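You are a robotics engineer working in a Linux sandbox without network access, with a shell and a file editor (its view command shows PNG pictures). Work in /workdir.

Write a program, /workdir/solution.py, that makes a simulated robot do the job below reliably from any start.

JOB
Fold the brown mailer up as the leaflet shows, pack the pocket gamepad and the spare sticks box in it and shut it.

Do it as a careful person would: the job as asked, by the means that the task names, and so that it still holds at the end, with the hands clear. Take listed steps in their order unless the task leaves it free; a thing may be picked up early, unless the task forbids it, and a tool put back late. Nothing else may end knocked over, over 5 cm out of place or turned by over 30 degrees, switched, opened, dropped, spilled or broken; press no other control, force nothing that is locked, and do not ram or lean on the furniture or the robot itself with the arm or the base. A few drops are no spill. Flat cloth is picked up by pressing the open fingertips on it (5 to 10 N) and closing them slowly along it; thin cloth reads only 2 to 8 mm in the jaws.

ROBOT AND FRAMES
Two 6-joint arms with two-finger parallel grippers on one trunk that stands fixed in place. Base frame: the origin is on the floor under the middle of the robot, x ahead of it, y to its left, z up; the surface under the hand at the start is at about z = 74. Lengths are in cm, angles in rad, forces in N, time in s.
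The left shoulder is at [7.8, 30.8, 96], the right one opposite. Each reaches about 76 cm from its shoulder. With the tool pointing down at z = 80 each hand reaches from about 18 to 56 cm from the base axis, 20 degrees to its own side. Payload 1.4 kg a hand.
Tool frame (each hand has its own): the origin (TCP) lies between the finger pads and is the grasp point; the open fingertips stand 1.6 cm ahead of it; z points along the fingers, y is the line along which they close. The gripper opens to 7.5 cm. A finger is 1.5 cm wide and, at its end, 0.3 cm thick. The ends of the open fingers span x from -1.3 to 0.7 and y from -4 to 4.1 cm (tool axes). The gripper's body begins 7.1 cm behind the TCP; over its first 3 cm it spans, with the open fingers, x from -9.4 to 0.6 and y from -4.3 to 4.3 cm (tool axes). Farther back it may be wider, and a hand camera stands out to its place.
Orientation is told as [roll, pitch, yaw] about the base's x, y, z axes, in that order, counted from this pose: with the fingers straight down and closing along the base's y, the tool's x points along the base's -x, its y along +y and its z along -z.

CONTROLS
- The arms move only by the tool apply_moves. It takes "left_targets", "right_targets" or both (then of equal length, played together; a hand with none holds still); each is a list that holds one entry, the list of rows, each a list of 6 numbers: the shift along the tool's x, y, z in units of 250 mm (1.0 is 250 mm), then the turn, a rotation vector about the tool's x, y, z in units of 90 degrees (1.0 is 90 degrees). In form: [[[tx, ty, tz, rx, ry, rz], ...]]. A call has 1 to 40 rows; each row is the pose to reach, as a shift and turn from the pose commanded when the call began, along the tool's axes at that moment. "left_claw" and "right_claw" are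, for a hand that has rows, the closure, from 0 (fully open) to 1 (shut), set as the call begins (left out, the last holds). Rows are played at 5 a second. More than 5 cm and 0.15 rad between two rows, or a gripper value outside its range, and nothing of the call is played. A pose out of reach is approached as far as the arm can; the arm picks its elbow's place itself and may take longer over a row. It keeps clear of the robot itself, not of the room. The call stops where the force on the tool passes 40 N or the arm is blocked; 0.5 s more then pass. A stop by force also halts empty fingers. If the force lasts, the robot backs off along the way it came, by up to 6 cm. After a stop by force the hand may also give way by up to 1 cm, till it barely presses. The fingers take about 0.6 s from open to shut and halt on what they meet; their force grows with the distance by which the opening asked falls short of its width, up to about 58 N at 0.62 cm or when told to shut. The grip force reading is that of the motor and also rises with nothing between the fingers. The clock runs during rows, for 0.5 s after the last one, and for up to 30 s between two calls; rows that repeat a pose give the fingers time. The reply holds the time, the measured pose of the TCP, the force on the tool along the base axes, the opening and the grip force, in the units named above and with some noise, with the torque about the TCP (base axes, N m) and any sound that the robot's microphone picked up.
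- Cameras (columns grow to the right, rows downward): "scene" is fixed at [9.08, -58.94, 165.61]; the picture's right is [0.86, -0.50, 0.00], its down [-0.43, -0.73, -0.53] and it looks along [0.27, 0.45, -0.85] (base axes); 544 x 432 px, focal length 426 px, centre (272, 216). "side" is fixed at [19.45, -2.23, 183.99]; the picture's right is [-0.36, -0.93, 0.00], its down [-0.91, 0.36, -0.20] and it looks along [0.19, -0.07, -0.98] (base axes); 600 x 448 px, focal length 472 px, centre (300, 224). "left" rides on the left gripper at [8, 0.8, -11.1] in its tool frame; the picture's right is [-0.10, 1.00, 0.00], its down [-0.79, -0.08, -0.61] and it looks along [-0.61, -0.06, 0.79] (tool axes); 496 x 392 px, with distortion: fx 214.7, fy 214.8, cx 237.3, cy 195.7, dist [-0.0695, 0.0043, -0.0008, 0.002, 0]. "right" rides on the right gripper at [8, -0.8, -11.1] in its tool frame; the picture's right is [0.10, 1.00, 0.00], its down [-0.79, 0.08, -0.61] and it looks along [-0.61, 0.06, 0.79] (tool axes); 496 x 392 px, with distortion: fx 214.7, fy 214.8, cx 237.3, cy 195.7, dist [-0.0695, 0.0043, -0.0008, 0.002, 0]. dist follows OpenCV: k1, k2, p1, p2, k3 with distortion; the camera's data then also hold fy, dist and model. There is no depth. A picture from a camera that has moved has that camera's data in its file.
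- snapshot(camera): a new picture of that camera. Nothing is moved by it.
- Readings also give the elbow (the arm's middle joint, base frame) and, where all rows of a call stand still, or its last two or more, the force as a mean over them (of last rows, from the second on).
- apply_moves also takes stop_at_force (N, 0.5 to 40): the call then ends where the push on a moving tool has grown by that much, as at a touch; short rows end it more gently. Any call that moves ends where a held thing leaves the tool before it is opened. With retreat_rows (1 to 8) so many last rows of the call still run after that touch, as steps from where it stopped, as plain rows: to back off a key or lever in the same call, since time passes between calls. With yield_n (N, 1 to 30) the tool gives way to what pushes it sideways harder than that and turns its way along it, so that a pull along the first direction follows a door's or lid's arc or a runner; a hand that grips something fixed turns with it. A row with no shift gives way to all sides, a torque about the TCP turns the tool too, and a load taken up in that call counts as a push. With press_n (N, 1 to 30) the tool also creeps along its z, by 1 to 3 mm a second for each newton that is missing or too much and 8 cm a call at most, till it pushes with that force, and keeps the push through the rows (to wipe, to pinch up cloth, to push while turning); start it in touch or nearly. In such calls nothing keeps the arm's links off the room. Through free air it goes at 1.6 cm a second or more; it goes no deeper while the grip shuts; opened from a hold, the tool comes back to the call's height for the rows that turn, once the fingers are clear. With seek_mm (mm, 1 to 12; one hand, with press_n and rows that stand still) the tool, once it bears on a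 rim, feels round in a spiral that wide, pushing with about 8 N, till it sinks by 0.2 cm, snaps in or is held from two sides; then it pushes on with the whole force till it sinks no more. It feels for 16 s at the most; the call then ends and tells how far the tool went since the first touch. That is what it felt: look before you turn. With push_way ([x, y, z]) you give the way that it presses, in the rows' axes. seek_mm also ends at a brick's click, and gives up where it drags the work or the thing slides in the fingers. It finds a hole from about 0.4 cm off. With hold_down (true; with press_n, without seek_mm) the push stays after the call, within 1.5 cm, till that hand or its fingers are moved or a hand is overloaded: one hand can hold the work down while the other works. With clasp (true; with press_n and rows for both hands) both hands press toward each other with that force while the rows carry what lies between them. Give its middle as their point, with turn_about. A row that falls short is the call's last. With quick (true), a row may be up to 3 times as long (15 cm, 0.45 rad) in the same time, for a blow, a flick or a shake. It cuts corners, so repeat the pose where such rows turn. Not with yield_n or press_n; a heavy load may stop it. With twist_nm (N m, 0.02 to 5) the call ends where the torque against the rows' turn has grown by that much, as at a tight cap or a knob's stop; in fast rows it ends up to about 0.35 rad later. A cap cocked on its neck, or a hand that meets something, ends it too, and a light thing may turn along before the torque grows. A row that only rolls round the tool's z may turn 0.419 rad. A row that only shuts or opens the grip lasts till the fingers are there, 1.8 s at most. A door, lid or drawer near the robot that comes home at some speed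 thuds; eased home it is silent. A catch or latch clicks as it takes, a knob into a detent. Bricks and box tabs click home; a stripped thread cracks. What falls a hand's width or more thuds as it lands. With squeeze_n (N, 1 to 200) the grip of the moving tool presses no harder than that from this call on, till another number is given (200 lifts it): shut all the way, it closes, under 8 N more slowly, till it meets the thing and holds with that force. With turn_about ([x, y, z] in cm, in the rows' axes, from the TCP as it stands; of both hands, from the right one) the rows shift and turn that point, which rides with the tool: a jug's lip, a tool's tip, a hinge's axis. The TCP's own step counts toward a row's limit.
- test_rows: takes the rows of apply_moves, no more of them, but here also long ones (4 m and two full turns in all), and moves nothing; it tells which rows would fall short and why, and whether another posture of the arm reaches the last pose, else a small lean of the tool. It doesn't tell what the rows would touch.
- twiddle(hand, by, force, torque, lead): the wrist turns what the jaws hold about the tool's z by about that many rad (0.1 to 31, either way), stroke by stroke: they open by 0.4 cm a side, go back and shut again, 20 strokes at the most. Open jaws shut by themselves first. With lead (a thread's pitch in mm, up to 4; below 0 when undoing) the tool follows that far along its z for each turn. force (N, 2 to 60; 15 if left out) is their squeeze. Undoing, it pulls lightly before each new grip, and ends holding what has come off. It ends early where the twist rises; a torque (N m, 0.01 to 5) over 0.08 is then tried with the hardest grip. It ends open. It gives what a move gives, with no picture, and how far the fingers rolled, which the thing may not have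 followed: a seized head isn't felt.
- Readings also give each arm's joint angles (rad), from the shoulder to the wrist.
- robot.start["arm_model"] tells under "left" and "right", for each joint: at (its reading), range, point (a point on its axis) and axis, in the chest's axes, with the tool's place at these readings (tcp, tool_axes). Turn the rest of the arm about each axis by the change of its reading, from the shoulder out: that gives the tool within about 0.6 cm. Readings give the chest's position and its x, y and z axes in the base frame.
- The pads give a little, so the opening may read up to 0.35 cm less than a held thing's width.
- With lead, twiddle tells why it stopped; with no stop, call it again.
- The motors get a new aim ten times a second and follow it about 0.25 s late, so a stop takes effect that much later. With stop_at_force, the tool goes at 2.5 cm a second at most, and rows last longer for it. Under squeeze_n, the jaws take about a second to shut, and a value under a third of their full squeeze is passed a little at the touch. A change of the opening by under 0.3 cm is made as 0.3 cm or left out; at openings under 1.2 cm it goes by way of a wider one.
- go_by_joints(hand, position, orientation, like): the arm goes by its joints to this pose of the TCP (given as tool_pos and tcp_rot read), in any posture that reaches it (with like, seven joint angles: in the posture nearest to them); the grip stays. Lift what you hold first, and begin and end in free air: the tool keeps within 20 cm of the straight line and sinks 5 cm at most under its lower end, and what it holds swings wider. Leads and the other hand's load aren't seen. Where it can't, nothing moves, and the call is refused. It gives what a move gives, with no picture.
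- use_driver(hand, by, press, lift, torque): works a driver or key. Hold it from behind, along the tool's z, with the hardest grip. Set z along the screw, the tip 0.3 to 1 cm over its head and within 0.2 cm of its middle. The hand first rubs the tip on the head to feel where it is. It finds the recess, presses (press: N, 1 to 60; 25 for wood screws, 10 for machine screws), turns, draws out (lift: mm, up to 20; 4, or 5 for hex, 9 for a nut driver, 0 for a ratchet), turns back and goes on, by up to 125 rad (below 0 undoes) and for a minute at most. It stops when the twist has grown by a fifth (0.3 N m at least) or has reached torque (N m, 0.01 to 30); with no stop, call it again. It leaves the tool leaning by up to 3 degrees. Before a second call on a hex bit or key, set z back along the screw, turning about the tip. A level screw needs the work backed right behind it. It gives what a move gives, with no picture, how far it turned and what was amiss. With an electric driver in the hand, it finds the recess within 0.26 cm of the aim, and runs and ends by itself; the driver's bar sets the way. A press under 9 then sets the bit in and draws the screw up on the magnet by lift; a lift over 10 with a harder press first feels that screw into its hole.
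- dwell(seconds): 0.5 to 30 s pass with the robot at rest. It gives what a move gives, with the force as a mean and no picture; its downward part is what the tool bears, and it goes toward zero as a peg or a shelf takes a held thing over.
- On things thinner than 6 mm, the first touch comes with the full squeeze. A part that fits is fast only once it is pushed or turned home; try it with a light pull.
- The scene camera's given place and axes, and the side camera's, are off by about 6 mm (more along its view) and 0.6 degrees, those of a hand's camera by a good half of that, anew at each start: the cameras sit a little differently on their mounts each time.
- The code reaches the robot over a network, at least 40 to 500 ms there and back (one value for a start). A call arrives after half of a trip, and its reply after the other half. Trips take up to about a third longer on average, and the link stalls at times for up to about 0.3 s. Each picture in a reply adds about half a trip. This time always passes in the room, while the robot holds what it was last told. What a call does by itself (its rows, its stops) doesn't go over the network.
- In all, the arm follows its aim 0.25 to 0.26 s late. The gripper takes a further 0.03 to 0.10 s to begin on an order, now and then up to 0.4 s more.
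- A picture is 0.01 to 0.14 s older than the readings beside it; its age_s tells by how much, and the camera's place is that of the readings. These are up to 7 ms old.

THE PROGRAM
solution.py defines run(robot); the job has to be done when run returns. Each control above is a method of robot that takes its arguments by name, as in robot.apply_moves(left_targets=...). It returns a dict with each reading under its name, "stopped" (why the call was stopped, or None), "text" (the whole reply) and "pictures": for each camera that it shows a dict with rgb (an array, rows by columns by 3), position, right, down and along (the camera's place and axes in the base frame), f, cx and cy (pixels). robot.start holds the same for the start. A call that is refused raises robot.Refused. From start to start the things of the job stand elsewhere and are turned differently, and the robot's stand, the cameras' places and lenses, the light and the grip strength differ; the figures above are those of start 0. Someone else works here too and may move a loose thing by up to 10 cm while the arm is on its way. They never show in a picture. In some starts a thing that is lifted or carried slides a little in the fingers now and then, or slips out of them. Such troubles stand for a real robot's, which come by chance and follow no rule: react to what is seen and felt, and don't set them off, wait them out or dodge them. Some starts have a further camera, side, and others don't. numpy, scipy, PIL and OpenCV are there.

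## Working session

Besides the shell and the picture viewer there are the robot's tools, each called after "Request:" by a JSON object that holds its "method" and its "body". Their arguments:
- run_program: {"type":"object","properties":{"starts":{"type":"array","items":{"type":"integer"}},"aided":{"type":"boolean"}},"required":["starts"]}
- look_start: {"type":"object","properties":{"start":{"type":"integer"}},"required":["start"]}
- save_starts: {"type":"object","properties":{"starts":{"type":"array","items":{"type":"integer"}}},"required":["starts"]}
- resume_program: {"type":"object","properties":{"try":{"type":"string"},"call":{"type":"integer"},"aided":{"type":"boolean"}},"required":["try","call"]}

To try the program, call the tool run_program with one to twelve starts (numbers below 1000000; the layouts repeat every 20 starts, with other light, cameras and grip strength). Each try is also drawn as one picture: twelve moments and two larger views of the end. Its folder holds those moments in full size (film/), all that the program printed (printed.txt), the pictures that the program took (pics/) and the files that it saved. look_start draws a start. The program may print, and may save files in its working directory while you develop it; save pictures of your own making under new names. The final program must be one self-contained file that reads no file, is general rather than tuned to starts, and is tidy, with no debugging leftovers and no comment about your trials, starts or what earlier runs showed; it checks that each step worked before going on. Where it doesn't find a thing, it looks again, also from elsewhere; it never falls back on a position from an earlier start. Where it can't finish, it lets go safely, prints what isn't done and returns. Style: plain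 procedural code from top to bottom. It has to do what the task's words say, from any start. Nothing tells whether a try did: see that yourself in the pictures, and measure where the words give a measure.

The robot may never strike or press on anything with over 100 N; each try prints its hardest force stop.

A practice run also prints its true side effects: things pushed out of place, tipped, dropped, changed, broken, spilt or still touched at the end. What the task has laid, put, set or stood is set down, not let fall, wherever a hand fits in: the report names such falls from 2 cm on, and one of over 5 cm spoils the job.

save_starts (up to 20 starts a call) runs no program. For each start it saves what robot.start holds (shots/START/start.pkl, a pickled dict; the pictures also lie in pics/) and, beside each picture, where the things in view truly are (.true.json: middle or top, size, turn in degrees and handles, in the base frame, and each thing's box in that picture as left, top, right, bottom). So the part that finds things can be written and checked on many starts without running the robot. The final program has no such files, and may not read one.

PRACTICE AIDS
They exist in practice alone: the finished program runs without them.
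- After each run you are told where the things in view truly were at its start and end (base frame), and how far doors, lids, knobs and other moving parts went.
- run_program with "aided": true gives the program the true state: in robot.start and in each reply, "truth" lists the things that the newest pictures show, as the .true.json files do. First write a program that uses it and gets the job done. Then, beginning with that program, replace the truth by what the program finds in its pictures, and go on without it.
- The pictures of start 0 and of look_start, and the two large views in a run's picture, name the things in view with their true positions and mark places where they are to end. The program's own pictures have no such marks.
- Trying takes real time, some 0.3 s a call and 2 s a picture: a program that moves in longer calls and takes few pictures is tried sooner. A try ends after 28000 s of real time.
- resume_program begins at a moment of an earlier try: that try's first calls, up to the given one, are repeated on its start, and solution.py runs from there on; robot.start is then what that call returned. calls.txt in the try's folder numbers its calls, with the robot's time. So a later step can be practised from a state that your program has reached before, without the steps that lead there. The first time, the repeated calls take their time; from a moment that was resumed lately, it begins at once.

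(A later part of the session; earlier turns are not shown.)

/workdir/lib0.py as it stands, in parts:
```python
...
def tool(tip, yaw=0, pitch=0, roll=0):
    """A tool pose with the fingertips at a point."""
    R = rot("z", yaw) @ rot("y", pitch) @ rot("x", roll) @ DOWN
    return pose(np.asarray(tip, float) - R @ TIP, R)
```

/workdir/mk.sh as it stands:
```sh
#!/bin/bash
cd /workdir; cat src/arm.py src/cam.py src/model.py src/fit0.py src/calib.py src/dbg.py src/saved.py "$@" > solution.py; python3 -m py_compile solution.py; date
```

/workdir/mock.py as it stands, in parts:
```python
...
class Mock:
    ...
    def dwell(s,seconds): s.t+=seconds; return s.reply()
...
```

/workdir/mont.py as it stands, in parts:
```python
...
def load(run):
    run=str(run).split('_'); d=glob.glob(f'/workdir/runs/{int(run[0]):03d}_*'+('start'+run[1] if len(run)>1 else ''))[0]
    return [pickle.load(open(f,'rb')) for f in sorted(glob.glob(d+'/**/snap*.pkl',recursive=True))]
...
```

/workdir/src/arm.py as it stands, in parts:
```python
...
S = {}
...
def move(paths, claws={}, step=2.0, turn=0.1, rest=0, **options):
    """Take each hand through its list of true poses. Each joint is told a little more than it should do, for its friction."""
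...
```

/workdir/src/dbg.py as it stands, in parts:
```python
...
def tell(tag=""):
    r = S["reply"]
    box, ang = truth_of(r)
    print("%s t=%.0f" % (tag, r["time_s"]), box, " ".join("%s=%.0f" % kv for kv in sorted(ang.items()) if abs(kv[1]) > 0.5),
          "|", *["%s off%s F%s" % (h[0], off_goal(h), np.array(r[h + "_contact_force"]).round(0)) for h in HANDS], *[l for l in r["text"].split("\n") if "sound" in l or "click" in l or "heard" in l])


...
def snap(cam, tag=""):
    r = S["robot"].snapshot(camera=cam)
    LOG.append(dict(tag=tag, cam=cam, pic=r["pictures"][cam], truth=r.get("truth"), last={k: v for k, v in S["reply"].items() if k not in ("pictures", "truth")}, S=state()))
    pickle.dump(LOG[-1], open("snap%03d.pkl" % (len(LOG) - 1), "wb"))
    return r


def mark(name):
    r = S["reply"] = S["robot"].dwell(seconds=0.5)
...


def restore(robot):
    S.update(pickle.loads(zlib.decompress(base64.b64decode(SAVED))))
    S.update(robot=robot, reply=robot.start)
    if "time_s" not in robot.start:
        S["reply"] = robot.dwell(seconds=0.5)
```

```bash
cd /workdir && cat src/cam.py src/model.py src/fit0.py src/calib.py src/dbg.py
```

```text
def cam_pose(pic):
    u, _, vt = np.linalg.svd(np.array([pic["right"], pic["down"], pic["along"]]).T)
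    return pose(pic["position"], u @ vt)


def project(pic, pts):
    """Pixels of points given in the camera's own frame."""
    z = np.maximum(pts[..., 2], 0.5)
    x, y = pts[..., 0] / z, pts[..., 1] / z
    if "dist" in pic:
        k1, k2, p1, p2, k3 = pic["dist"]
        r2 = np.minimum(x * x + y * y, 4.0)
        g = 1 + r2 * (k1 + r2 * (k2 + r2 * k3))
        x, y = x * g + 2 * p1 * x * y + p2 * (r2 + 2 * x * x), y * g + p1 * (r2 + 2 * y * y) + 2 * p2 * x * y
    return np.stack([pic["f"] * x + pic["cx"], pic.get("fy", pic["f"]) * y + pic["cy"]], -1)


def rays(pic, uv):
    K = np.array([[pic["f"], 0, pic["cx"]], [0, pic.get("fy", pic["f"]), pic["cy"]], [0, 0, 1]])
    xy = cv2.undistortPoints(np.asarray(uv, float).reshape(-1, 1, 2), K, np.array(pic.get("dist", np.zeros(5)), float))
    return np.c_[xy[:, 0], np.ones(len(xy))]


# The mailer's own frame: origin under the middle of its floor, x toward the lid, y to the left, z up.
CARD = 0.3


def make_panels():
    """name: (parent, a point on the crease, the way out from the crease, outline in the flat blank)."""
    P = {"floor": (None, (0, 0), (1, 0), [(-5.66, -9.82), (5.66, -9.82), (5.66, 9.82), (-5.66, 9.82)])}
    for n, e in (("front", -1), ("back", 1)):
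        P[n] = ("floor", (5.66 * e, 0), (e, 0), [(5.66 * e, -9.5), (11.95 * e, -9.5), (11.95 * e, 9.5), (5.66 * e, 9.5)])
    P["lid"] = ("back", (11.95, 0), (1, 0), [(11.95, -8.67), (22.95, -8.67), (22.95, 8.67), (11.95, 8.67)])
    half = [(22.95, 8.2), (26.5, 8.2), (27.55, 7.92), (28.32, 7.15), (28.6, 6.1)]
    P["tuck"] = ("lid", (22.95, 0), (1, 0), half + [(x, -y) for x, y in half[::-1]])
    for n, s in (("L", 1), ("R", -1)):
        for wall, e in (("front", -1), ("back", 1)):
            ear = [(6.0, 9.5), (6.0, 14.3), (6.4, 14.7), (10.1, 14.7), (11.5, 12.3), (11.7, 9.5)]
            P[wall + n] = (wall, (0, 9.5 * s), (0, s), [(x * e, y * s) for x, y in ear])
        for kind, parent, y0, y1, x0, x1 in (("outer", "floor", 9.82, 16.13, 5.8, 5.8), ("top", "outer" + n, 16.13, 16.8, 5.4, 5.35),
                                             ("inner", "top" + n, 16.8, 22.9, 5.35, 5.05)):
            P[kind + n] = (parent, (0, y0 * s), (0, s), [(-x0, y0 * s), (-x1, y1 * s), (x1, y1 * s), (x0, y0 * s)])
        wing = [(12.25, 8.67), (12.45, 9.6), (12.9, 10.6), (14.3, 12.25), (16.9, 14.1), (20.3, 14.1), (22.2, 8.67)]
        P["wing" + n] = ("lid", (0, 8.67 * s), (0, s), [(x, y * s) for x, y in wing])
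    return P


PANELS = make_panels()
CREASES = [n for n in PANELS if n != "floor"]


def frames(angles):
    """Where each panel of the flat blank goes with the creases at these angles (degrees)."""
    F = {"floor": np.eye(4)}
    for n in CREASES:
        parent, at, out, _ = PANELS[n]
        R = expm(np.array([out[1], -out[0], 0.0]) * np.radians(angles.get(n, 0.0)))
        p = np.array([at[0], at[1], CARD / 2])
        F[n] = F[parent] @ pose(p - R @ p, R)
    return F


def make_edges(gap=0.6):
    """Points along the cut edges: panel, place in the flat blank, and the way out of the card."""
    rows = []
    for k, (n, (_, _, _, outline)) in enumerate(PANELS.items()):
        pts = np.array(outline, float)
        lines = [(a, b, pts.mean(0), 1) for a, b in zip(pts[:-1], pts[1:])]
        if n == "floor":
            lines = [(np.array([1.9 * e, y * s]), np.array([4.05 * e, y * s]), np.array([3 * e, 9.17 * s]), -1)
                     for e in (1, -1) for s in (1, -1) for y in (8.93,)]
        elif n in ("back", "lid") or n[:3] == "top":
            lines = []
        elif n == "front":
            arc = [np.array([-11.95 + 1.1 * np.cos(a), 1.1 * np.sin(a)]) for a in np.radians([-75, -37, 0, 37, 75])]
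            lines = [(np.array([-11.95, 1.3 * s]), np.array([-11.95, 9.4 * s]), pts.mean(0), 1) for s in (1, -1)]
            lines += [(a, b, np.array([-11.95, 0]), -1) for a, b in zip(arc[:-1], arc[1:])]
        elif n[:5] == "outer":
            lines = [lines[0], lines[2]]
        elif n[:5] == "inner":
            y = pts[1, 1]
            lines = [lines[0], lines[2]] + [(np.array([a, y]), np.array([b, y]), pts.mean(0), 1) for a, b in ((-5, -4.2), (-1.7, 1.7), (4.2, 5))]
        for a, b, middle, sign in lines:
            count = max(1, int(round(np.linalg.norm(b - a) / gap)))
            out = np.array([b[1] - a[1], a[0] - b[0]]) / np.linalg.norm(b - a)
            out *= sign * np.sign(out @ (a - middle))
            rows += [[k, *(a + (b - a) * (i + 0.5) / count), *out] for i in range(count)]
    return np.array(rows)


EDGES = make_edges()


def sample(img, uv):
    uv = uv.astype(np.float32) - np.float32(0.5)
    return cv2.remap(img, uv[..., 0], uv[..., 1], cv2.INTER_LINEAR, borderMode=cv2.BORDER_REPLICATE)


def flat_fit(pic, CB, reaches=(25, 18, 12, 8, 5, 3, 2, 2)):
    im = cv2.GaussianBlur(pic["rgb"].astype(np.float32), (0, 0), 0.7)
    red = im[..., 0]
    warm = np.clip((np.log((red + 8) / (im[..., 2] + 8)) - 0.15) / 0.25, 0, 1) * np.clip((red - 45) / 30, 0, 1)
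    blue = np.clip((np.log((im[..., 2] + 8) / (red + 8)) - 0.1) / 0.2, 0, 1)
    H, W = red.shape
    P = np.c_[EDGES[:, 1:3], np.full(len(EDGES), CARD)]
    N = np.c_[EDGES[:, 3:5], np.zeros(len(EDGES))]
    Tg = np.cross(N, [0, 0, 1])
    for reach in reaches:
        Q = carry(CB, P)
        uv = project(pic, Q)
        t = project(pic, carry(CB, P + 0.1 * Tg)) - uv
        n = np.c_[t[:, 1], -t[:, 0]] / (np.linalg.norm(t, axis=1)[:, None] + 1e-9)
        n *= np.sign(np.sum(n * (project(pic, carry(CB, P + 0.1 * N)) - uv), 1))[:, None]
        d = np.arange(-reach - 4, reach + 4.01, 0.5)
        line = uv[:, None] + d[None, :, None] * n[:, None]
        r, w, b = sample(red, line), sample(warm, line), sample(blue, line)
        g = (r[:, 7:-9] - r[:, 9:-7]) / (r[:, 4:-12] + 20) * w[:, 3:-13]
        if reach > 4:
            g = g * np.maximum(b[:, 16:], b[:, 12:-4])
        d = d[8:-8]
        k = np.argmax(g * np.exp(-0.5 * (d / reach) ** 2), 1)
        i = np.arange(len(k))
        k1 = np.clip(k, 1, len(d) - 2)
        den = g[i, k1 - 1] - 2 * g[i, k1] + g[i, k1 + 1]
        off = d[k1] + 0.25 * np.clip((g[i, k1 - 1] - g[i, k1 + 1]) / np.minimum(den, -1e-6), -2, 2)
        ok = (g[i, k] > 0.06) & (uv[:, 0] > 3) & (uv[:, 0] < W - 3) & (uv[:, 1] > 3) & (uv[:, 1] < H - 3) & (Q[:, 2] > 3)
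        J = np.stack([np.sum((project(pic, Q + 1e-3 * dq) - uv) * n, 1) / 1e-3 for dq in
                      [np.eye(3)[j] for j in range(3)] + [np.cross(np.eye(3)[j], Q) for j in range(3)]], 1)
        x = np.zeros(6)
        for _ in range(6):
            e = off - J @ x
            wt = ok / (1 + (e / max(0.5, reach / 4)) ** 2)
            A = J.T @ (wt[:, None] * J) + np.diag([1, 1, 1, 100, 100, 100]) * reach ** 2 / 4
            x = np.linalg.solve(A, J.T @ (wt * off))
        CB = pose(x[:3], expm(x[3:])) @ CB
    e = off - J @ x
    return CB, ok & (np.abs(e) < 1), e, uv


def tip_pixel(gray, guess):
    x0, y0 = int(guess[0]) - 16, int(guess[1]) - 16
    g = cv2.resize(gray[y0:y0 + 36, x0:x0 + 32].astype(np.float32), None, fx=6, fy=6, interpolation=cv2.INTER_CUBIC)
    dark, bright = np.percentile(g, 3), np.median(g[:24])
    _, labels, stats, _ = cv2.connectedComponentsWithStats((g < (dark + bright) / 2).astype(np.uint8))
    ys, xs = np.nonzero(labels == 1 + np.argmax(stats[1:, 4]))
    return np.array([x0 + (xs[ys <= ys.min() + 6].mean() + 0.5) / 6, y0 + ys.min() / 6])


def camera_mount(hand, views):
    """The camera's pose on the tool, from where the open fingertips show in its pictures."""
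    M = np.mean([inv(fk(hand, v["q"])[0]) @ cam_pose(v["pic"]) for v in views], 0)
    M[:3, :3] = square(M[:3, :3])
    gray = np.max([v["pic"]["rgb"].max(-1) for v in views], 0)
    A, b = np.zeros((3, 3)), np.zeros(3)
    for tip in ([0.58, 3.93, 1.6], [0.58, -3.93, 1.6]):
        d = M[:3, :3] @ rays(views[0]["pic"], tip_pixel(gray, project(views[0]["pic"], carry(inv(M), tip))))[0]
        across = np.eye(3) - np.outer(d, d) / (d @ d)
        A, b = A + across, b + across @ tip
    return pose(np.linalg.solve(A, b), M[:3, :3])


def flat_pose(x, y, yaw):
    return pose([x, y, 74.0], rot("z", yaw))


def calibrate(views, box):
    """Fit both arms' errors and the blank's place to what the hand cameras saw of the flat blank."""
    mounts = {h: camera_mount(h, views[h]) for h in HANDS}
    n = len(ERROR_MEAN)

    def misfit(z):
        out = []
        for k, h in enumerate(HANDS):
            p = ERROR_MEAN + ERROR_SPREAD * z[k * n:k * n + n]
            M = mounts[h] @ pose(p[27:30], expm(np.radians(p[24:27])))
            for v in views[h]:
                D = inv(true_pose(h, v["q"], v["lean"], p)) @ flat_pose(*(box + z[-3:])) @ inv(v["seen"]) @ inv(M)
                out.append(np.r_[(carry(D, TIP) - TIP) / 0.06, np.degrees(rotvec(D[:3, :3])) / 0.13])
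        return np.concatenate(out)

    z = np.zeros(2 * n + 3)
    prior = np.diag(np.r_[np.ones(2 * n), [0.01] * 3])
    for _ in range(3):
        e = misfit(z)
        J = np.stack([(misfit(z + 0.01 * d) - e) / 0.01 for d in np.eye(len(z))], 1)
        z = z - np.linalg.solve(J.T @ J + prior, J.T @ e + prior @ z)
    S["mount"] = {}
    for k, h in enumerate(HANDS):
        p = S["errors"][h] = ERROR_MEAN + ERROR_SPREAD * z[k * n:k * n + n]
        S["mount"][h] = mounts[h] @ pose(p[27:30], expm(np.radians(p[24:27])))
        S["goal"][h] = true_pose(h, S["aim"][h])
    S["box"] = flat_pose(*(box + z[-3:]))
    return misfit(z).reshape(-1, 6)


def tool(tip, yaw=0, pitch=0, roll=0):
    """A tool pose with the fingertips at a point."""
    R = rot("z", yaw) @ rot("y", pitch) @ rot("x", roll) @ DOWN
    return pose(np.asarray(tip, float) - R @ TIP, R)


import pickle, base64, zlib
np.set_printoptions(precision=2, suppress=True, linewidth=200)
LOG = []
SHORT = {"front wall": "front", "back wall": "back", "lid": "lid", "tuck flap": "tuck"}
for _n, _k in (("left", "L"), ("right", "R")):
    SHORT.update({_n + " " + a: b + _k for a, b in {"front ear": "front", "back ear": "back", "outer wall": "outer", "wall top": "top", "inner wall": "inner", "lid wing": "wing"}.items()})


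def truth_of(r):
    ang, box = {}, None
    for t in r.get("truth") or []:
        if t["name"] == "brown mailer":
            box = np.r_[t["centre"], t["yaw"] + 90, t["tilt"]]
        elif t["name"][13:] in SHORT and "now" in t:
            ang[SHORT[t["name"][13:]]] = t["now"]
    return box, ang


def tell(tag=""):
    r = S["reply"]
    box, ang = truth_of(r)
    print("%s t=%.0f" % (tag, r["time_s"]), box, " ".join("%s=%.0f" % kv for kv in sorted(ang.items()) if abs(kv[1]) > 0.5),
          "|", *["%s off%s F%s" % (h[0], off_goal(h), np.array(r[h + "_contact_force"]).round(0)) for h in HANDS], *[l for l in r["text"].split("\n") if "sound" in l or "click" in l or "heard" in l])


def state():
    return {k: v for k, v in S.items() if k not in ("robot", "reply")}


def snap(cam, tag=""):
    r = S["robot"].snapshot(camera=cam)
    LOG.append(dict(tag=tag, cam=cam, pic=r["pictures"][cam], truth=r.get("truth"), last={k: v for k, v in S["reply"].items() if k not in ("pictures", "truth")}, S=state()))
    pickle.dump(LOG[-1], open("snap%03d.pkl" % (len(LOG) - 1), "wb"))
    return r


def mark(name):
    r = S["reply"] = S["robot"].dwell(seconds=0.5)
    pickle.dump(dict(state(), _t=r["time_s"], _n=S["robot"]._n - 1), open("state_%s.pkl" % name, "wb"))
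    print("MARK", name, "call", S["robot"]._n - 1, "t", r["time_s"])


def restore(robot):
    S.update(pickle.loads(zlib.decompress(base64.b64decode(SAVED))))
    S.update(robot=robot, reply=robot.start)
    if "time_s" not in robot.start:
        S["reply"] = robot.dwell(seconds=0.5)
```

```bash
cd /workdir && cat src/e4.py src/e5.py st.py mock.py mont.py geo.py; head -c 1500 src/saved.py
```

```text
def run(robot):
    begin(robot)
    b = truth_of(robot.start)[0]
    box = np.array([b[0], b[1], b[3]])
    B = flat_pose(*box)
    views = {h: [] for h in HANDS}
    for h in HANDS:
        jump(h, tool((25, 40 * SIDE[h], 92)))
    for h in HANDS:
        s = SIDE[h]
        for p, yaw, pitch, roll in [((2, 6, 12), 0, 0, 0), ((0, 6, 8), -80, -25, 0), ((3, 12, 7), -30, 15, -25), ((-3, 0, 8), -50, 5, 25), ((10, 3, 7), -20, -30, -20), ((-4, 12, 6), 20, 0, -30)]:
            T = B @ tool((p[0], p[1] * s, p[2]), yaw * s, pitch, roll * s)
            jump(h, T)
            send({h: [S["told"][h]]}, {})
            pic = snap(h, "cal")["pictures"][h]
            seen, ok, e, _ = flat_fit(pic, inv(cam_pose(pic)) @ B, (35, 30, 25, 18, 12, 8, 5, 3, 2, 2, 2))
            views[h].append(dict(q=joints(h), lean=leaning(h), pic=pic, seen=seen, lag=joints(h) - S["told"][h]))
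            print(ok.sum(), np.degrees(views[h][-1]["lag"]))
        jump(h, tool((28, 25 * s, 88)))
    print(calibrate(views, box))
    print(S["errors"], S["box"], S["mount"])
    mark("cal")
    B = S["box"]
    # tracking test and touch heights
    for h in HANDS:
        s = SIDE[h]
        move({h: [B @ tool((0, 5 * s, 5))]}, {h: 1})
        tell("free")
        for p in [(2, 5, 5), (2, 7, 5), (2, 7, 3), (0, 7, 3), (0, 6.5, 3), (0, 6.5, 1.5)]:
            move({h: [B @ tool((p[0], p[1] * s, p[2]))]})
            print(p, off_goal(h), np.degrees(joints(h) - S["aim"][h]))
        for z in (0.9, 0.6, 0.3, 0, -0.3, -0.8, -1.5):
            move({h: [B @ tool((0, 6.5 * s, z))]}, rest=1)
            print(z, carry(inv(B) @ where(h), TIP), S["reply"][h + "_contact_force"])
        snap(h, "touch")
        move({h: [B @ tool((0, 6.5 * s, 3)), B @ tool((0, 20 * s, 10))]})
    mark("touched")


import time
def run(robot):
    restore(robot)
    B = S["box"]
    t0 = time.time()
    def L(y, z, roll=-20):
        return B @ tool((0, y, z), 0, 0, roll)
    move({"right": [B @ tool((0, 3, 4), 30, -25)], "left": [L(24, 4)]}, {"left": 1, "right": 1}, step=4, turn=0.13)
    move({"right": [B @ tool((0, 3, -1.5), 30, -25)], "left": [L(23.8, -0.15)]})
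    snap("left"); tell("down")
    move({"left": [L(22.0, -0.15)]}, step=0.7)
    tell("push")
    def at(a, r):
        return L(16.5 + r * np.cos(np.radians(a)), r * np.sin(np.radians(a)))
    for a in (5, 12, 25, 45):
        move({"left": [at(a, 5.4)]}, step=0.5)
        tell("arc %d" % a)
    snap("left"); snap("scene")
    move({"left": [at(45, 9)]})
    tell("released")
    S["reply"] = robot.dwell(seconds=2); tell("later")
    mark("a")
    print(time.time() - t0)
import sys,glob,pickle,zlib,base64
run=sys.argv[1].split('_')
d=glob.glob(f'/workdir/runs/{int(run[0]):03d}_*'+('start'+run[1] if len(run)>1 else ''))[0]
b=open(d+f'/state_{sys.argv[2]}.pkl','rb').read()
s=pickle.loads(b); print(d,'call',s['_n'],'t',s['_t'])
open('/workdir/src/saved.py','w').write('\n\nSAVED = "%s"\n'%base64.b64encode(zlib.compress(b)).decode())
import sys,os,pickle,numpy as np,io,contextlib
sys.path.insert(0,'/workdir')
import solution as P
from solution import *
os.makedirs('/tmp/mk',exist_ok=True); os.chdir('/tmp/mk')
class Mock:
    class Refused(Exception): pass
    def __init__(s):
        s.r0=pickle.load(open('/workdir/shots/12/start.pkl','rb')); s._n=1; s.t=0
        if hasattr(P,'SAVED'): S.update(pickle.loads(zlib.decompress(base64.b64decode(SAVED))))
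        s.q={h:S['told'][h].copy() for h in HANDS}; s.open={h:7.5 for h in HANDS}; s.trace=[]
        s.start=s.reply()
    def reply(s):
        r=dict(s.r0); r.update(time_s=s.t,text='',truth=[]); s._n+=1; s.t+=0.3
        for h in HANDS: r[h+'_joint angles']=np.insert(s.q[h],2,0); r[h+'_opening']=s.open[h]
        return r
    def apply_moves(s,**a):
        rows={}
        for h in HANDS:
            if h+'_claw' in a: s.open[h]=7.5*(1-a[h+'_claw'])
            if h+'_targets' in a:
                T0=fk(h,s.q[h])[0]; rows[h]=[]; q=s.q[h]
                for r in a[h+'_targets'][0]:
                    q,m=ik(h,T0@pose(np.array(r[:3])*25,expm(np.array(r[3:])*np.pi/2)),q); rows[h].append(q)
        for i in range(len(next(iter(rows.values())))):
            for h in rows: s.q[h]=rows[h][i]
            s.t+=0.2; s.trace.append((s._n,dict(s.q),dict(s.open)))
        s.t+=0.5
        return s.reply()
    def go_by_joints(s,hand,position,orientation,like):
        s.q[hand]=np.array(like)[JOINTS]; s.t+=1.5; s.trace.append((s._n,dict(s.q),dict(s.open))); return s.reply()
    def dwell(s,seconds): s.t+=seconds; return s.reply()
    def snapshot(s,camera): return s.reply()
m=Mock()
buf=io.StringIO()
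try:
    with contextlib.redirect_stdout(buf): P.run(m)
except Exception:
    print(buf.getvalue()[-300:]); raise
print('mock ok: time %.0f calls %d'%(m.t,m._n))
for h in HANDS:
    Q=np.array([t[1][h] for t in m.trace]); print(h,'min',Q.min(0),'max',Q.max(0))
pickle.dump(m.trace,open('/tmp/mk/trace.pkl','wb'))

import geo,lib0
lib0.S.update(S)
bad={}
for n,q,op in m.trace:
    C={h:geo.cloud(h,q[h],op[h]) for h in HANDS}
    for h in HANDS:
        d,k=geo.trunk_gap(C[h]); key=(n,h+' trunk')
        if d<1.8 and d<bad.get(key,(9,))[0]: bad[key]=(round(float(d),1),str(k))
        k=(C[h][0][:,2]<75)&~np.char.startswith(C[h][1],'f0')&~np.char.startswith(C[h][1],'f1')
        if k.any(): bad[(n,h+' table')]=(round(float(C[h][0][k,2].min()-74),1),str(C[h][1][k][0]))
    d,a,b=geo.arm_gap(C['left'],C['right'])
    if d<2 and d<bad.get((n,'arms'),(9,))[0]: bad[(n,'arms')]=(round(float(d),1),str(a),str(b))
for k,v in bad.items(): print('  NEAR',k,v)
import sys,pickle,glob,cv2,numpy as np
def load(run):
    run=str(run).split('_'); d=glob.glob(f'/workdir/runs/{int(run[0]):03d}_*'+('start'+run[1] if len(run)>1 else ''))[0]
    return [pickle.load(open(f,'rb')) for f in sorted(glob.glob(d+'/**/snap*.pkl',recursive=True))]
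def mont(ims,cols,out='/workdir/t/a.png',size=None):
    if size is None: size=(ims[0].shape[1],ims[0].shape[0])
    ims=[cv2.resize(i,size,interpolation=cv2.INTER_CUBIC if size[0]>i.shape[1] else cv2.INTER_AREA) for i in ims]
    while len(ims)%cols: ims.append(np.zeros_like(ims[0]))
    cv2.imwrite(out,np.vstack([np.hstack(ims[i:i+cols]) for i in range(0,len(ims),cols)]))
if __name__=='__main__':
    L=load(sys.argv[1]); cols=int(sys.argv[2]); sc=float(sys.argv[3])
    idx=range(len(L)) if len(sys.argv)<5 else eval('np.r_['+sys.argv[4]+']')
    ims=[]
    for i in idx:
        im=L[i]['pic']['rgb'][:,:,::-1].copy()
        im=(255*(im/255.)**0.8).astype(np.uint8)
        im=cv2.resize(im,(int(496*sc),int(392*sc)),interpolation=cv2.INTER_CUBIC if sc>=1 else cv2.INTER_AREA)
        cv2.putText(im,f"{i} {L[i]['cam'][0]} {L[i]['tag']}",(4,16),0,0.5,(0,255,255),1)
        ims.append(im)
    mont(ims,cols)
import numpy as np
from scipy.spatial import ConvexHull, cKDTree
import lib0 as L
from lib0 import pose,carry,inv,fk,S,rot
def surf(V,d=0.5):
    V=np.array(V,float); out=[]
    for t in ConvexHull(V).simplices:
        a,b,c=V[t]; n=int(max(np.linalg.norm(a-b),np.linalg.norm(a-c),np.linalg.norm(b-c))/d)+1
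        i,j=np.meshgrid(np.arange(n+1),np.arange(n+1)); k=i+j<=n
        out.append(a+np.outer(i[k]/n,b-a)+np.outer(j[k]/n,c-a))
    P=np.vstack(out); _,u=np.unique(np.round(P/(d*0.8)).astype(int),axis=0,return_index=True)
    return np.vstack([P[u],V])
def box(x,y,z): return [(a,b,c) for a in x for b in y for c in z]
def cyl(ax,c,r,lo,hi):
    t=np.arange(12)*np.pi/6; o=[]
    for e in (lo,hi):
        P=np.zeros((12,3)); P[:,(ax+1)%3]=r*np.cos(t); P[:,(ax+2)%3]=r*np.sin(t); P[:,ax]=e; o.append(P+c)
    return np.vstack(o)
FING=[[(.55,0,1.6),(-.5,0,1.6),(.55,.2,1.6),(-.5,.2,1.6),(.6,0,-1),(.6,.7,-1),(-2.5,0,-1),(-2.5,.3,-1)],
      [(.6,0,-1),(.6,.7,-1),(-2.5,0,-1),(-2.5,.3,-1),(.6,0,-5.2),(.6,2.5,-5.2),(-5.6,0,-5.2),(-5.6,2.2,-5.2)],
      box((-9,.6),(0,2.5),(-5.2,-6.3))]
BODY={'plate':box((-8.6,-.3),(-4.2,4.2),(-6.8,-8.8)),'motor':cyl(2,(-4.4,0,0),2.9,-8.8,-19.3),
      'stick':box((-2,8.5),(-.5,.5),(-11.8,-12.8))}
def camera(h): return carry(pose((8.9,.8*L.SIDE[h],-12.2),rot('y',-37.6)),box((-1.25,1.25),(-1.25,1.25),(-1.25,1.25)))
L5={'j6':cyl(0,(0,0,-7.4),3,3.5,8.6),'j5':cyl(1,(0,0,0),3.1,-3.6,3.6),'neck':box((-1,4.5),(-3,3),(0,-4.5))}
FORE={'fore':box((0,22),(-3.2,3.2),(-2.3,2.3))}
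_c={}
def pieces(h,q,opening=0.0,T=None):
    N,p,a=fk(h,q)
    G=np.eye(4) if T is None else T@inv(N)
    out={}
    for k,V in enumerate(FING):
        for s in (1,-1): out['f%d%+d'%(k,s)]=(N@pose((0,s*opening/2,0),np.diag([1,s,1])),V)
    for k,V in BODY.items(): out[k]=(N,V)
    out['cam'+h[0]]=(N,camera(h))
    x=a[4]*L.SIDE[h]; y=a[3]; F=pose(p[3],np.c_[x,y,np.cross(x,y)])
    for k,V in L5.items(): out[k]=(F,V)
    x=p[2]-p[3]; x/=np.linalg.norm(x); x=L.expm(a[3]*0.2)@x
    out['fore']=(pose(p[3],np.c_[x,y,np.cross(x,y)]),FORE['fore'])
    return {k:(G@F,V) for k,(F,V) in out.items()}
def cloud(h,q,opening=0.0,T=None):
    P=[];N=[]
    for k,(F,V) in pieces(h,q,opening,T).items():
        if k not in _c: _c[k]=surf(V,0.3 if k[:2]=='f0' else 0.6)
        P.append(carry(F,_c[k])); N+=[k]*len(_c[k])
    return np.vstack(P),np.array(N)
def arm_gap(A,B):
    d,i=cKDTree(B[0]).query(A[0],distance_upper_bound=8); k=np.argmin(d)
    return (d[k],A[1][k],B[1][i[k]]) if np.isfinite(d[k]) else (8,'','')
TR=[15.5,78.5,85.3]
def trunk_gap(A,TR=TR):
    P=A[0]; d=np.hypot(np.maximum(P[:,0]-TR[0],0),np.maximum(np.maximum(TR[1]-P[:,2],P[:,2]-TR[2]),0)); k=np.argmin(d)
    return d[k],A[1][k]


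SAVED = "eJzFlns8lNsaxwdDavdRoQvddUGYRp1dU+J5c4lccsnZpY9NE8MoM6MxU677jKLCZMQbpbRVdneSXaE61my2qHaqs2WoLUmJxNio6MJ5zWvq8znR7Z+z/ph31nqe9azf+6zvs9Yrou6la1EULRo3Eqv7sVmhAlw8gSvkhITTfP14fBaNIwwWBDH5fGY4Lh7ty2f58bihAr7QT4Cn4mJ1hScuHsH1J11ScSdKHG6jsgHfiXvgRk4qTmpxOFtdrO4vCA9hDUxRDWDg8btIq5pYZRm+atUqx36iKX6cKAJ8Q7zNJFIURRSpm2vfEBELkpIXRt79azCcMIvVmHwOPiCYGswKECj+qTIFOJvKHjGwOnukcm0NojMu3oaunXUsLeeFDIRezsFWuTJYvJmPbO68Ak+KOPC2WzcEUXgxVLtemF30dmf3fRkoVlEP4QVxh4zqpLZDETeZFDkJI59WmLdC5ljpZstRsqMh07G4VvfCaXaWg/bBJqVjDg0RurnlS0j/gwwsYz/R9GwxxXQJHTMeMLAXY4q3f21H9o1omEfhtLjWcXTsORE2zsQWG1jFMoGOvTRSOJDZUeczuYGsIXWrkrrX2/RTJ5qcokodJtufKTPUxCZqxfqrpPYgw+1HH98Np2AUjwOMovrDkLzLeI8t74N98AlKu29kwErRPU1scJ5UOV+hg8oMCwr9gvT9b+tAjBd1ZbcCZfBsg3Prjoo2UFq+drw+w8z5XnkbuM+omuoQKEMXfBf4Zi1LBPfRk5xr4yXIhBaU5JrKRosSWh6+65OT204V8HjBQ8imOlFJ2aJev+8PU/vlyCSyzk101ws2ej2GWYkSIHfHGtt8qMVKlLEOntgdlnT1y+HGBNrxvgY2DGzWqHQ6xr6QMg/fJUG5EbMe5YwPgunmZRJieVQ6sPklT9DQaXmfHoVMIbHNQYFsBfxs/eHJP2J027BztgzMz/UWLvKshoCsBX3RK3rgTH/ovvnzu2Hb0welc+x7ITcmR9tUiySfPfMrmJcqmScrdTrJpKOlVKlXYXalDzK+VKro32KQrMttMEWt0M2lCqY3LcYUYarsyPii+VIl84rsqNoO1oI5ud5rknm20f+bdvb8bwAd9DtzRl3NrkYJJ9t6Z7R/APdrx4v0HBavbGtDtqOSwn4j7Pm5ndFFW8Xodbb4QEpaMuik1wVtieagk/O8l9QTpCkUL/oU4xFNpqathGd/Qqu7PsUTfddSc52WngyKXWpdjrmm7Sq81O2JiuMcyjoIxq+YjzTKZ3PQgNWdYS41gHE3KWnJaOPS7CXGqRwUfHwpo/5rGReKNVh8Po8fqqB80sd6p5GUd+BvroTtD2hCefqxRf7WNeCv/y6owLYaHnmvgjOmybBuN71hjkxTyjifX3C5TO09m5q146c8ke2BLTOSxmzyKICwy6O9PAwfgWWXunse4yFU97FrbjUWAaO4KukkswxmOS9afP5hHrT+R3tH1pksyF42N
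```

View /workdir/start0/pics/000_scene.png

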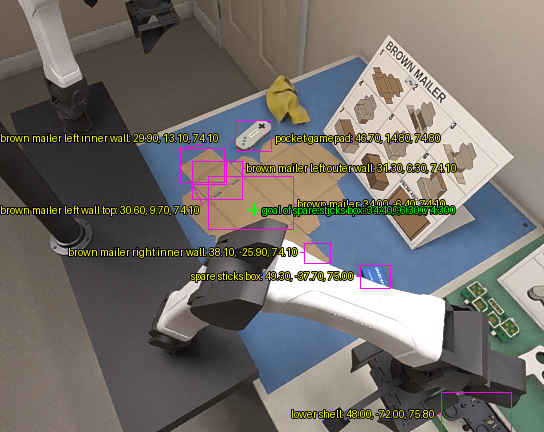

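View /workdir/start0/pics/000_side.png

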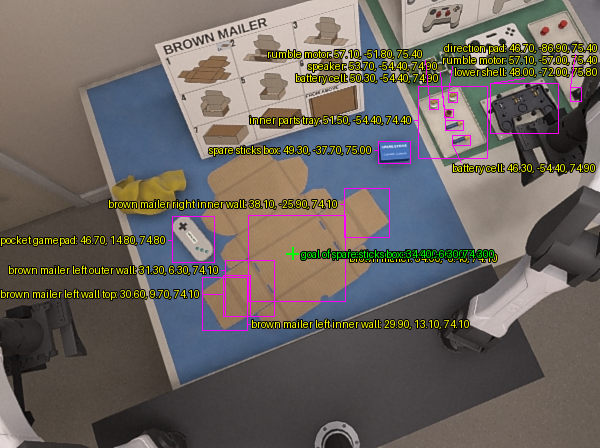

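```bash
cd /workdir && ls t pics runs/009_start12 shots/12 shots/12/pics; cat src/e6.py; python3 -c "
import json
for t in json.load(open('shots/12/pics/000_side.true.json')): print(t)
" | cut -c1-420; nproc; free -g
```

```text
pics:

runs/009_start12:
calls.txt
film
film.png
pics
printed.txt
snap000.pkl
snap001.pkl
snap002.pkl
solution.py
state_a.pkl

shots/12:
pics
start.pkl

shots/12/pics:
000_left.json
000_left.png
000_left.true.json
000_right.json
000_right.png
000_right.true.json
000_scene.json
000_scene.png
000_scene.true.json
000_side.json
000_side.png
000_side.true.json

t:
a.png
avg.npy
b.png
cal.pkl
cal1.py
cal2.py
finger.py
fit1.py
probe.py
probe2.py
rect.py
shape.py
tips.py


def run(robot):
    restore(robot)
    rng = np.random.default_rng(1)
    out = []
    def test(goals):
        args = {}
        for h, Ts in goals.items():
            back = inv(fk(h, S["told"][h])[0])
            args[h + "_targets"] = [[np.r_[(back @ T)[:3, 3] / 25, rotvec((back @ T)[:3, :3]) / (np.pi / 2)].tolist() for T in Ts]]
        t = robot.test_rows(**args)["text"]
        out.append((goals, t))
        return t
    def R(h, wide=1):
        s = SIDE[h]
        return -s * rng.uniform(-40, 130), rng.uniform(-45, 30), rng.uniform(-45, 45)
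    for i in range(160):
        h = HANDS[i % 2]
        o = R(h)
        A = tool((34, 14 * SIDE[h], rng.uniform(74, 84)), *o)
        Z = tool((8, rng.uniform(-8, 25) * SIDE[h], A[2, 3] - 1), *o)
        if ik(h, A)[1] > 0.1:
            continue
        t = test({h: [blend(A, Z, k / 39) for k in range(40)]})
        if i < 3:
            print(t)
    for i in range(300):
        c = np.array([rng.uniform(27, 38), rng.uniform(-5, 5), 76])
        d = np.array([rng.uniform(-5, 5), -2, rng.uniform(-4, 4)])
        G = {}
        for h in HANDS:
            o = R(h)
            e = c + SIDE[h] * d
            G[h] = [blend(tool(e + [0, 19.5 * SIDE[h], 0], *o), tool(e, *o), k / 39) for k in range(40)]
        if max(ik(h, G[h][k])[1] for h in HANDS for k in (0, -1)) > 0.1:
            continue
        t = test(G)
        if i < 5:
            print(t)
    pickle.dump(out, open("probe.pkl", "wb"))
time_s
things
2
               total        used        free      shared  buff/cache   available
Mem:               3           0           3           0           0           3
Swap:              0           0           0
```

```bash
cd /workdir && python3 -c "
import json
for t in json.load(open('shots/12/pics/000_side.true.json'))['things']:
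    if 'mailer' in t['name'] or 'gamepad' in t['name'] or 'sticks' in t['name'] or 'leaf' in t['name'] or 'duster' in t['name']: print(t)
" | cut -c1-700; cat runs/009_start12/printed.txt; cat runs/009_start12/calls.txt | tail -20 | cut -c1-200
```

```text
{'name': 'brown mailer', 'centre': [32.8, -0.5, 74.1], 'size': [19.6, 11.3, 0.3], 'yaw': -87.0, 'tilt': 0, 'foot_top_z': [74.0, 74.3], 'box': [207, 214, 336, 322]}
{'name': 'pocket gamepad', 'centre': [43.8, 21.8, 74.8], 'size': [12.0, 5.0, 1.7], 'yaw': -158.0, 'tilt': 0, 'foot_top_z': [74.0, 75.7], 'box': [185, 128, 223, 186]}
{'name': 'brown mailer inside', 'top': [33.2, -0.5, 74.3], 'size': [15.2, 8.6], 'yaw': -87.0}
{'name': 'spare sticks box', 'centre': [45.4, -32.0, 75.0], 'size': [7.0, 4.5, 2.0], 'yaw': -119.0, 'tilt': 0, 'foot_top_z': [74.0, 76.0], 'box': [452, 275, 489, 325]}
{'name': 'brown mailer right wall top', 'centre': [33.5, -17.0, 74.1], 'moves': 'turns', 'axis': [-1.0, -0.04, 0.0], 'pivot': [33.5, -16.6, 74.1], 'now': 0.0, 'shut_open': [90.0, 0.0], 'box': [337, 286, 370, 340]}
{'name': 'brown mailer right inner wall', 'centre': [33.6, -20.4, 74.1], 'handles': [[33.7, -22.7, 74.1]], 'moves': 'turns', 'axis': [-1.0, -0.04, 0.0], 'pivot': [33.5, -17.3, 74.1], 'now': 0.0, 'shut_open': [90.0, 0.0], 'box': [340, 287, 386, 349]}
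{'name': 'brown mailer left wall top', 'centre': [32.0, 15.9, 74.1], 'moves': 'turns', 'axis': [1.0, 0.04, 0.0], 'pivot': [32.1, 15.6, 74.1], 'now': 0.0, 'shut_open': [90.0, 0.0], 'box': [175, 198, 210, 247]}
{'name': 'brown mailer right outer wall', 'centre': [33.3, -13.5, 74.1], 'moves': 'turns', 'axis': [-1.0, -0.04, 0.0], 'pivot': [33.2, -10.3, 74.1], 'now': -0.0, 'shut_open': [90.0, 0.0], 'box': [303, 266, 363, 341]}
{'name': 'brown mailer left inner wall', 'centre': [31.9, 19.4, 74.1], 'handles': [[31.8, 21.7, 74.1]], 'moves': 'turns', 'axis': [1.0, 0.04, 0.0], 'pivot': [32.0, 16.3, 74.1], 'now': 0.0, 'shut_open': [90.0, 0.0], 'box': [148, 184, 208, 246]}
{'name': 'brown mailer left outer wall', 'centre': [32.2, 12.5, 74.1], 'moves': 'turns', 'axis': [1.0, 0.04, 0.0], 'pivot': [32.3, 9.3, 74.1], 'now': -0.0, 'shut_open': [90.0, 0.0], 'box': [176, 197, 240, 266]}
{'name': 'brown mailer left back ear', 'centre': [40.9, 11.8, 74.1], 'handles': [[40.4, 13.8, 74.1]], 'moves': 'turns', 'axis': [1.0, 0.04, 0.0], 'pivot': [41.2, 9.3, 74.1], 'now': 0.0, 'shut_open': [90.0, 0.0], 'box': [220, 182, 259, 213]}
{'name': 'brown mailer right back ear', 'centre': [41.9, -12.1, 74.1], 'handles': [[41.6, -14.1, 74.1]], 'moves': 'turns', 'axis': [-1.0, -0.04, 0.0], 'pivot': [42.0, -9.6, 74.1], 'now': 0.0, 'shut_open': [90.0, 0.0], 'box': [335, 244, 372, 277]}
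{'name': 'brown mailer right front ear', 'centre': [24.6, -12.9, 74.1], 'handles': [[25.1, -14.8, 74.1]], 'moves': 'turns', 'axis': [-1.0, -0.04, 0.0], 'pivot': [24.3, -10.4, 74.1], 'now': -0.0, 'shut_open': [90.0, 0.0], 'box': [284, 322, 326, 360]}
{'name': 'brown mailer left front ear', 'centre': [23.6, 11.1, 74.1], 'handles': [[23.9, 13.0, 74.1]], 'moves': 'turns', 'axis': [1.0, 0.04, 0.0], 'pivot': [23.5, 8.6, 74.1], 'now': -0.0, 'shut_open': [90.0, 0.0], 'box': [169, 255, 207, 296]}
{'name': 'brown mailer left lid wing', 'centre': [49.8, 11.3, 74.1], 'handles': [[50.8, 13.6, 74.1]], 'moves': 'turns', 'axis': [1.0, 0.04, 0.0], 'pivot': [49.7, 8.9, 74.1], 'now': 0.0, 'shut_open': [90.0, 0.0], 'box': [253, 142, 292, 188]}
{'name': 'brown mailer right lid wing', 'centre': [50.7, -10.8, 74.1], 'handles': [[52.0, -13.0, 74.1]], 'moves': 'turns', 'axis': [-1.0, -0.04, 0.0], 'pivot': [50.4, -8.5, 74.1], 'now': 0.0, 'shut_open': [90.0, 0.0]}
move cut short: stopped in row 3 (right hand): the force on the tool passed its limit at 40 N (the readings are from after the stop); the commanded pose is now the measured one
down t=48 [32.8 -0.5 74.2  3.   0. ]  | l off[0. 0. 0.] F[ 1.  0. -1.] r off[0. 0. 0.] F[ 1. -0. -0.]
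push t=50 [32.9 -0.8 74.2  3.   0. ]  | l off[-0.07  0.35  0.48] F[-1.  3.  7.] r off[ 0.04 -0.03  0.  ] F[-1. -1.  0.]
arc 5 t=51 [32.9 -0.9 74.2  3.   0. ]  | l off[0.19 0.03 0.3 ] F[ 1. -0. -1.] r off[ 0.04 -0.03  0.  ] F[ 1. -1.  0.]
arc 12 t=52 [32.9 -0.9 74.2  3.   0. ]  | l off[0.5  0.08 0.21] F[ 0. -0. -2.] r off[ 0.04 -0.03  0.  ] F[1. 0. 1.]
arc 25 t=54 [32.9 -0.9 74.2  3.   0. ]  | l off[ 0.46 -0.03  0.23] F[ 1.  2. -2.] r off[ 0.04 -0.03  0.  ] F[-1. -0. -1.]
arc 45 t=56 [32.9 -0.9 74.2  3.   0. ]  | l off[0.29 0.03 0.3 ] F[-1.  1. -2.] r off[ 0.04 -0.03  0.  ] F[-0.  0.  0.]
released t=58 [32.9 -0.9 74.2  3.   0. ]  | l off[ 0.37 -0.13  0.23] F[-1. -1. -2.] r off[ 0.04 -0.03  0.  ] F[0. 1. 0.]
later t=60 [32.9 -0.9 74.2  3.   0. ]  | l off[ 0.41 -0.13  0.25] F[ 1. -1. -2.] r off[ 0.04 -0.03  0.  ] F[-1. -0. -0.]
MARK a call 13 t 61.7
27.723605394363403
35 37.0 s apply_moves
36 37.2 s snapshot
37 38.9 s go_by_joints
38 39.9 s apply_moves
39 40.2 s snapshot
40 41.7 s go_by_joints
41 44.0 s dwell
42 46.5 s apply_moves
43 48.0 s apply_moves
44 48.3 s snapshot
45 50.0 s apply_moves
46 51.3 s apply_moves
47 52.5 s apply_moves
48 53.9 s apply_moves
49 55.6 s apply_moves
50 55.9 s snapshot
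51 56.4 s snapshot
52 57.6 s apply_moves
53 60.4 s dwell
54 61.7 s dwell
```

```bash
cd /workdir && cat > src/e5.py <<'EOF'


import time
def run(robot):
    restore(robot)
    B = S["box"]
    def L(y, z, roll=-20):
        return B @ tool((0, y, z), 0, 0, roll)
    move({"right": [B @ tool((0, 3, 2), 30, -25)], "left": [L(24, 2)]}, {"left": 1, "right": 1}, step=3, turn=0.13)
    move({"right": [B @ tool((0, 3, -1.3), 30, -25)], "left": [L(23.8, -0.1)]}, step=0.4)
    snap("side"); tell("down")
    mark("down")
    move({"left": [L(22.0, -0.1)]}, step=0.5)
    tell("push")
    def at(a, r):
        return L(16.5 + r * np.cos(np.radians(a)), r * np.sin(np.radians(a)))
    for a in (5, 12, 25, 45):
        move({"left": [at(a, 5.4)]}, step=0.5)
        tell("arc %d" % a)
    snap("left"); snap("scene")
    move({"left": [at(45, 9)]})
    tell("released")
    S["reply"] = robot.dwell(seconds=2); tell("later")
    mark("a")
EOF
./mk.sh src/e5.py && python3 mock.py
```

```text
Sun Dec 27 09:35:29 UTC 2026
mock ok: time 19 calls 16
left min [0.02 0.08 2.15 0.31 1.26 0.1 ] max [0.16 0.53 2.26 0.92 1.54 0.24]
right min [0.29 0.07 1.93 0.07 1.56 0.23] max [0.91 0.7  2.17 0.89 1.7  0.34]
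```

Request:
{"method": "resume_program", "body": {"try": "005_start12", "call": 41, "aided": true}}

```text
start 12: the program ran to its end; ended at 65 s after 14 calls; force stops 0; side effects: pk mailer is still touched; picture: runs/010_start12/film.png
truly, at the start (base frame, cm): brown mailer middle [32.8, -0.5, 74.1], turned -87.0 degrees; pocket gamepad middle [43.8, 21.8, 74.8], turned -158.0 degrees; brown mailer inside top [33.2, -0.5, 74.3], turned -87.0 degrees; spare sticks box middle [45.4, -32.0, 75.0], turned -119.0 degrees; brown mailer right wall top middle [33.5, -17.0, 74.1], turned to 0.0 degrees (shut 90.0, open 0.0); brown mailer right inner wall middle [33.6, -20.4, 74.1], turned to 0.0 degrees (shut 90.0, open 0.0); brown mailer left wall top middle [32.0, 15.9, 74.1], turned to 0.0 degrees (shut 90.0, open 0.0); brown mailer right outer wall middle [33.3, -13.5, 74.1], turned to -0.0 degrees (shut 90.0, open 0.0); brown mailer left inner wall middle [31.9, 19.4, 74.1], turned to 0.0 degrees (shut 90.0, open 0.0); brown mailer left outer wall middle [32.2, 12.5, 74.1], turned to -0.0 degrees (shut 90.0, open 0.0); brown mailer left back ear middle [40.9, 11.8, 74.1], turned to 0.0 degrees (shut 90.0, open 0.0); brown mailer right back ear middle [41.9, -12.1, 74.1], turned to 0.0 degrees (shut 90.0, open 0.0); brown mailer right front ear middle [24.6, -12.9, 74.1], turned to -0.0 degrees (shut 90.0, open 0.0); brown mailer left front ear middle [23.6, 11.1, 74.1], turned to -0.0 degrees (shut 90.0, open 0.0); brown mailer left lid wing middle [49.8, 11.3, 74.1], turned to 0.0 degrees (shut 90.0, open 0.0); brown mailer right lid wing middle [50.7, -10.8, 74.1], turned to 0.0 degrees (shut 90.0, open 0.0)
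truly, at the end (base frame, cm): brown mailer middle [32.8, -0.5, 74.1], turned -88.0 degrees; pocket gamepad middle [43.8, 21.8, 74.8], turned -158.0 degrees; brown mailer inside top [33.2, -0.4, 74.3], turned -88.0 degrees; spare sticks box middle [45.4, -32.0, 75.0], turned -119.0 degrees; brown mailer left inner wall middle [32.0, 19.4, 74.2], turned to -0.0 degrees (shut 90.0, open 0.0); brown mailer front wall middle [24.1, -0.8, 74.2], turned to 0.0 degrees (shut 90.0, open 0.0); brown mailer back wall middle [41.6, -0.1, 74.1], turned to 0.0 degrees (shut 90.0, open 0.0); brown mailer left wall top middle [32.1, 16.0, 74.2], turned to -0.0 degrees (shut 90.0, open 0.0); brown mailer left outer wall middle [32.3, 12.5, 74.1], turned to 0.0 degrees (shut 90.0, open 0.0); brown mailer left front ear middle [23.6, 11.1, 74.2], turned to 0.0 degrees (shut 90.0, open 0.0); brown mailer left back ear middle [41.0, 11.9, 74.1], turned to 0.0 degrees (shut 90.0, open 0.0); brown mailer right outer wall middle [33.4, -13.5, 74.1], turned to 0.0 degrees (shut 90.0, open 0.0); brown mailer right front ear middle [24.7, -12.8, 74.2], turned to 0.0 degrees (shut 90.0, open 0.0); brown mailer right back ear middle [42.0, -12.1, 74.2], turned to 0.0 degrees (shut 90.0, open 0.0); brown mailer lid middle [50.3, 0.3, 74.2], turned to -0.0 degrees (shut 90.0, open 0.0); brown mailer right wall top middle [33.5, -16.9, 74.2], turned to -0.0 degrees (shut 90.0, open 0.0)
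truly, parts that move: brown mailer right wall top turns from 90 (shut) to 0 (open) degrees: 0 at the start, 0 to 0 on the way, -0 at the end; brown mailer right inner wall turns from 90 (shut) to 0 (open) degrees: 0 at the start, 0 to 0 on the way, 0 at the end; brown mailer left wall top turns from 90 (shut) to 0 (open) degrees: 0 at the start, 0 to 0 on the way, -0 at the end; brown mailer right outer wall turns from 90 (shut) to 0 (open) degrees: -0 at the start, -0 to -0 on the way, 0 at the end; brown mailer left inner wall turns from 90 (shut) to 0 (open) degrees: 0 at the start, 0 to 0 on the way, -0 at the end; brown mailer left outer wall turns from 90 (shut) to 0 (open) degrees: -0 at the start, -0 to -0 on the way, 0 at the end; brown mailer left back ear turns from 90 (shut) to 0 (open) degrees: 0 at the start, 0 to 0 on the way, 0 at the end; brown mailer right back ear turns from 90 (shut) to 0 (open) degrees: 0 at the start, 0 to 0 on the way, 0 at the end
down t=50 [32.8 -0.5 74.1  2.   0. ]  | l off[-0.34  0.02  0.16] F[0. 2. 6.] r off[-0.18  0.04  1.76] F[-3. -5. 16.]
MARK down call 4 t 51.5
push t=53 [32.8 -0.5 74.1  2.   0. ]  | l off[-0.37  1.67  0.17] F[-2.  8. 12.] r off[-0.12  0.05  1.78] F[-4. -3. 16.]
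arc 5 t=54 [32.8 -0.5 74.1  2.   0. ]  | l off[-0.46  1.23 -0.28] F[-1.  4. -2.] r off[-0.24  0.14  1.78] F[-5. -5. 18.]
arc 12 t=56 [32.8 -0.5 74.1  2.   0. ]  | l off[-0.18  0.43 -0.21] F[ 0.  0. -2.] r off[-0.24  0.14  1.78] F[-3. -6. 17.]
arc 25 t=57 [32.8 -0.5 74.1  2.   0. ]  | l off[ 0.07  0.25 -0.23] F[-2.  0. -1.] r off[-0.22  0.12  1.78] F[-3. -4. 16.]
arc 45 t=58 [32.8 -0.5 74.1  2.   0. ]  | l off[ 0.17  0.34 -0.04] F[ 2.  1. -3.] r off[-0.22  0.12  1.78] F[-4. -4. 16.]
released t=60 [32.8 -0.5 74.1  2.   0. ]  | l off[-0.07 -0.06 -0.11] F[ 3. -1. -3.] r off[-0.22  0.12  1.78] F[-5. -5. 16.]
later t=63 [32.8 -0.5 74.1  2.   0. ]  | l off[-0.   -0.01 -0.11] F[-0. -1. -2.] r off[-0.22  0.12  1.78] F[-4. -5. 17.]
MARK a call 14 t 64.6
```

```bash
cd /workdir && python3 mont.py 10 3 1.2
```

```text
(no output)
```

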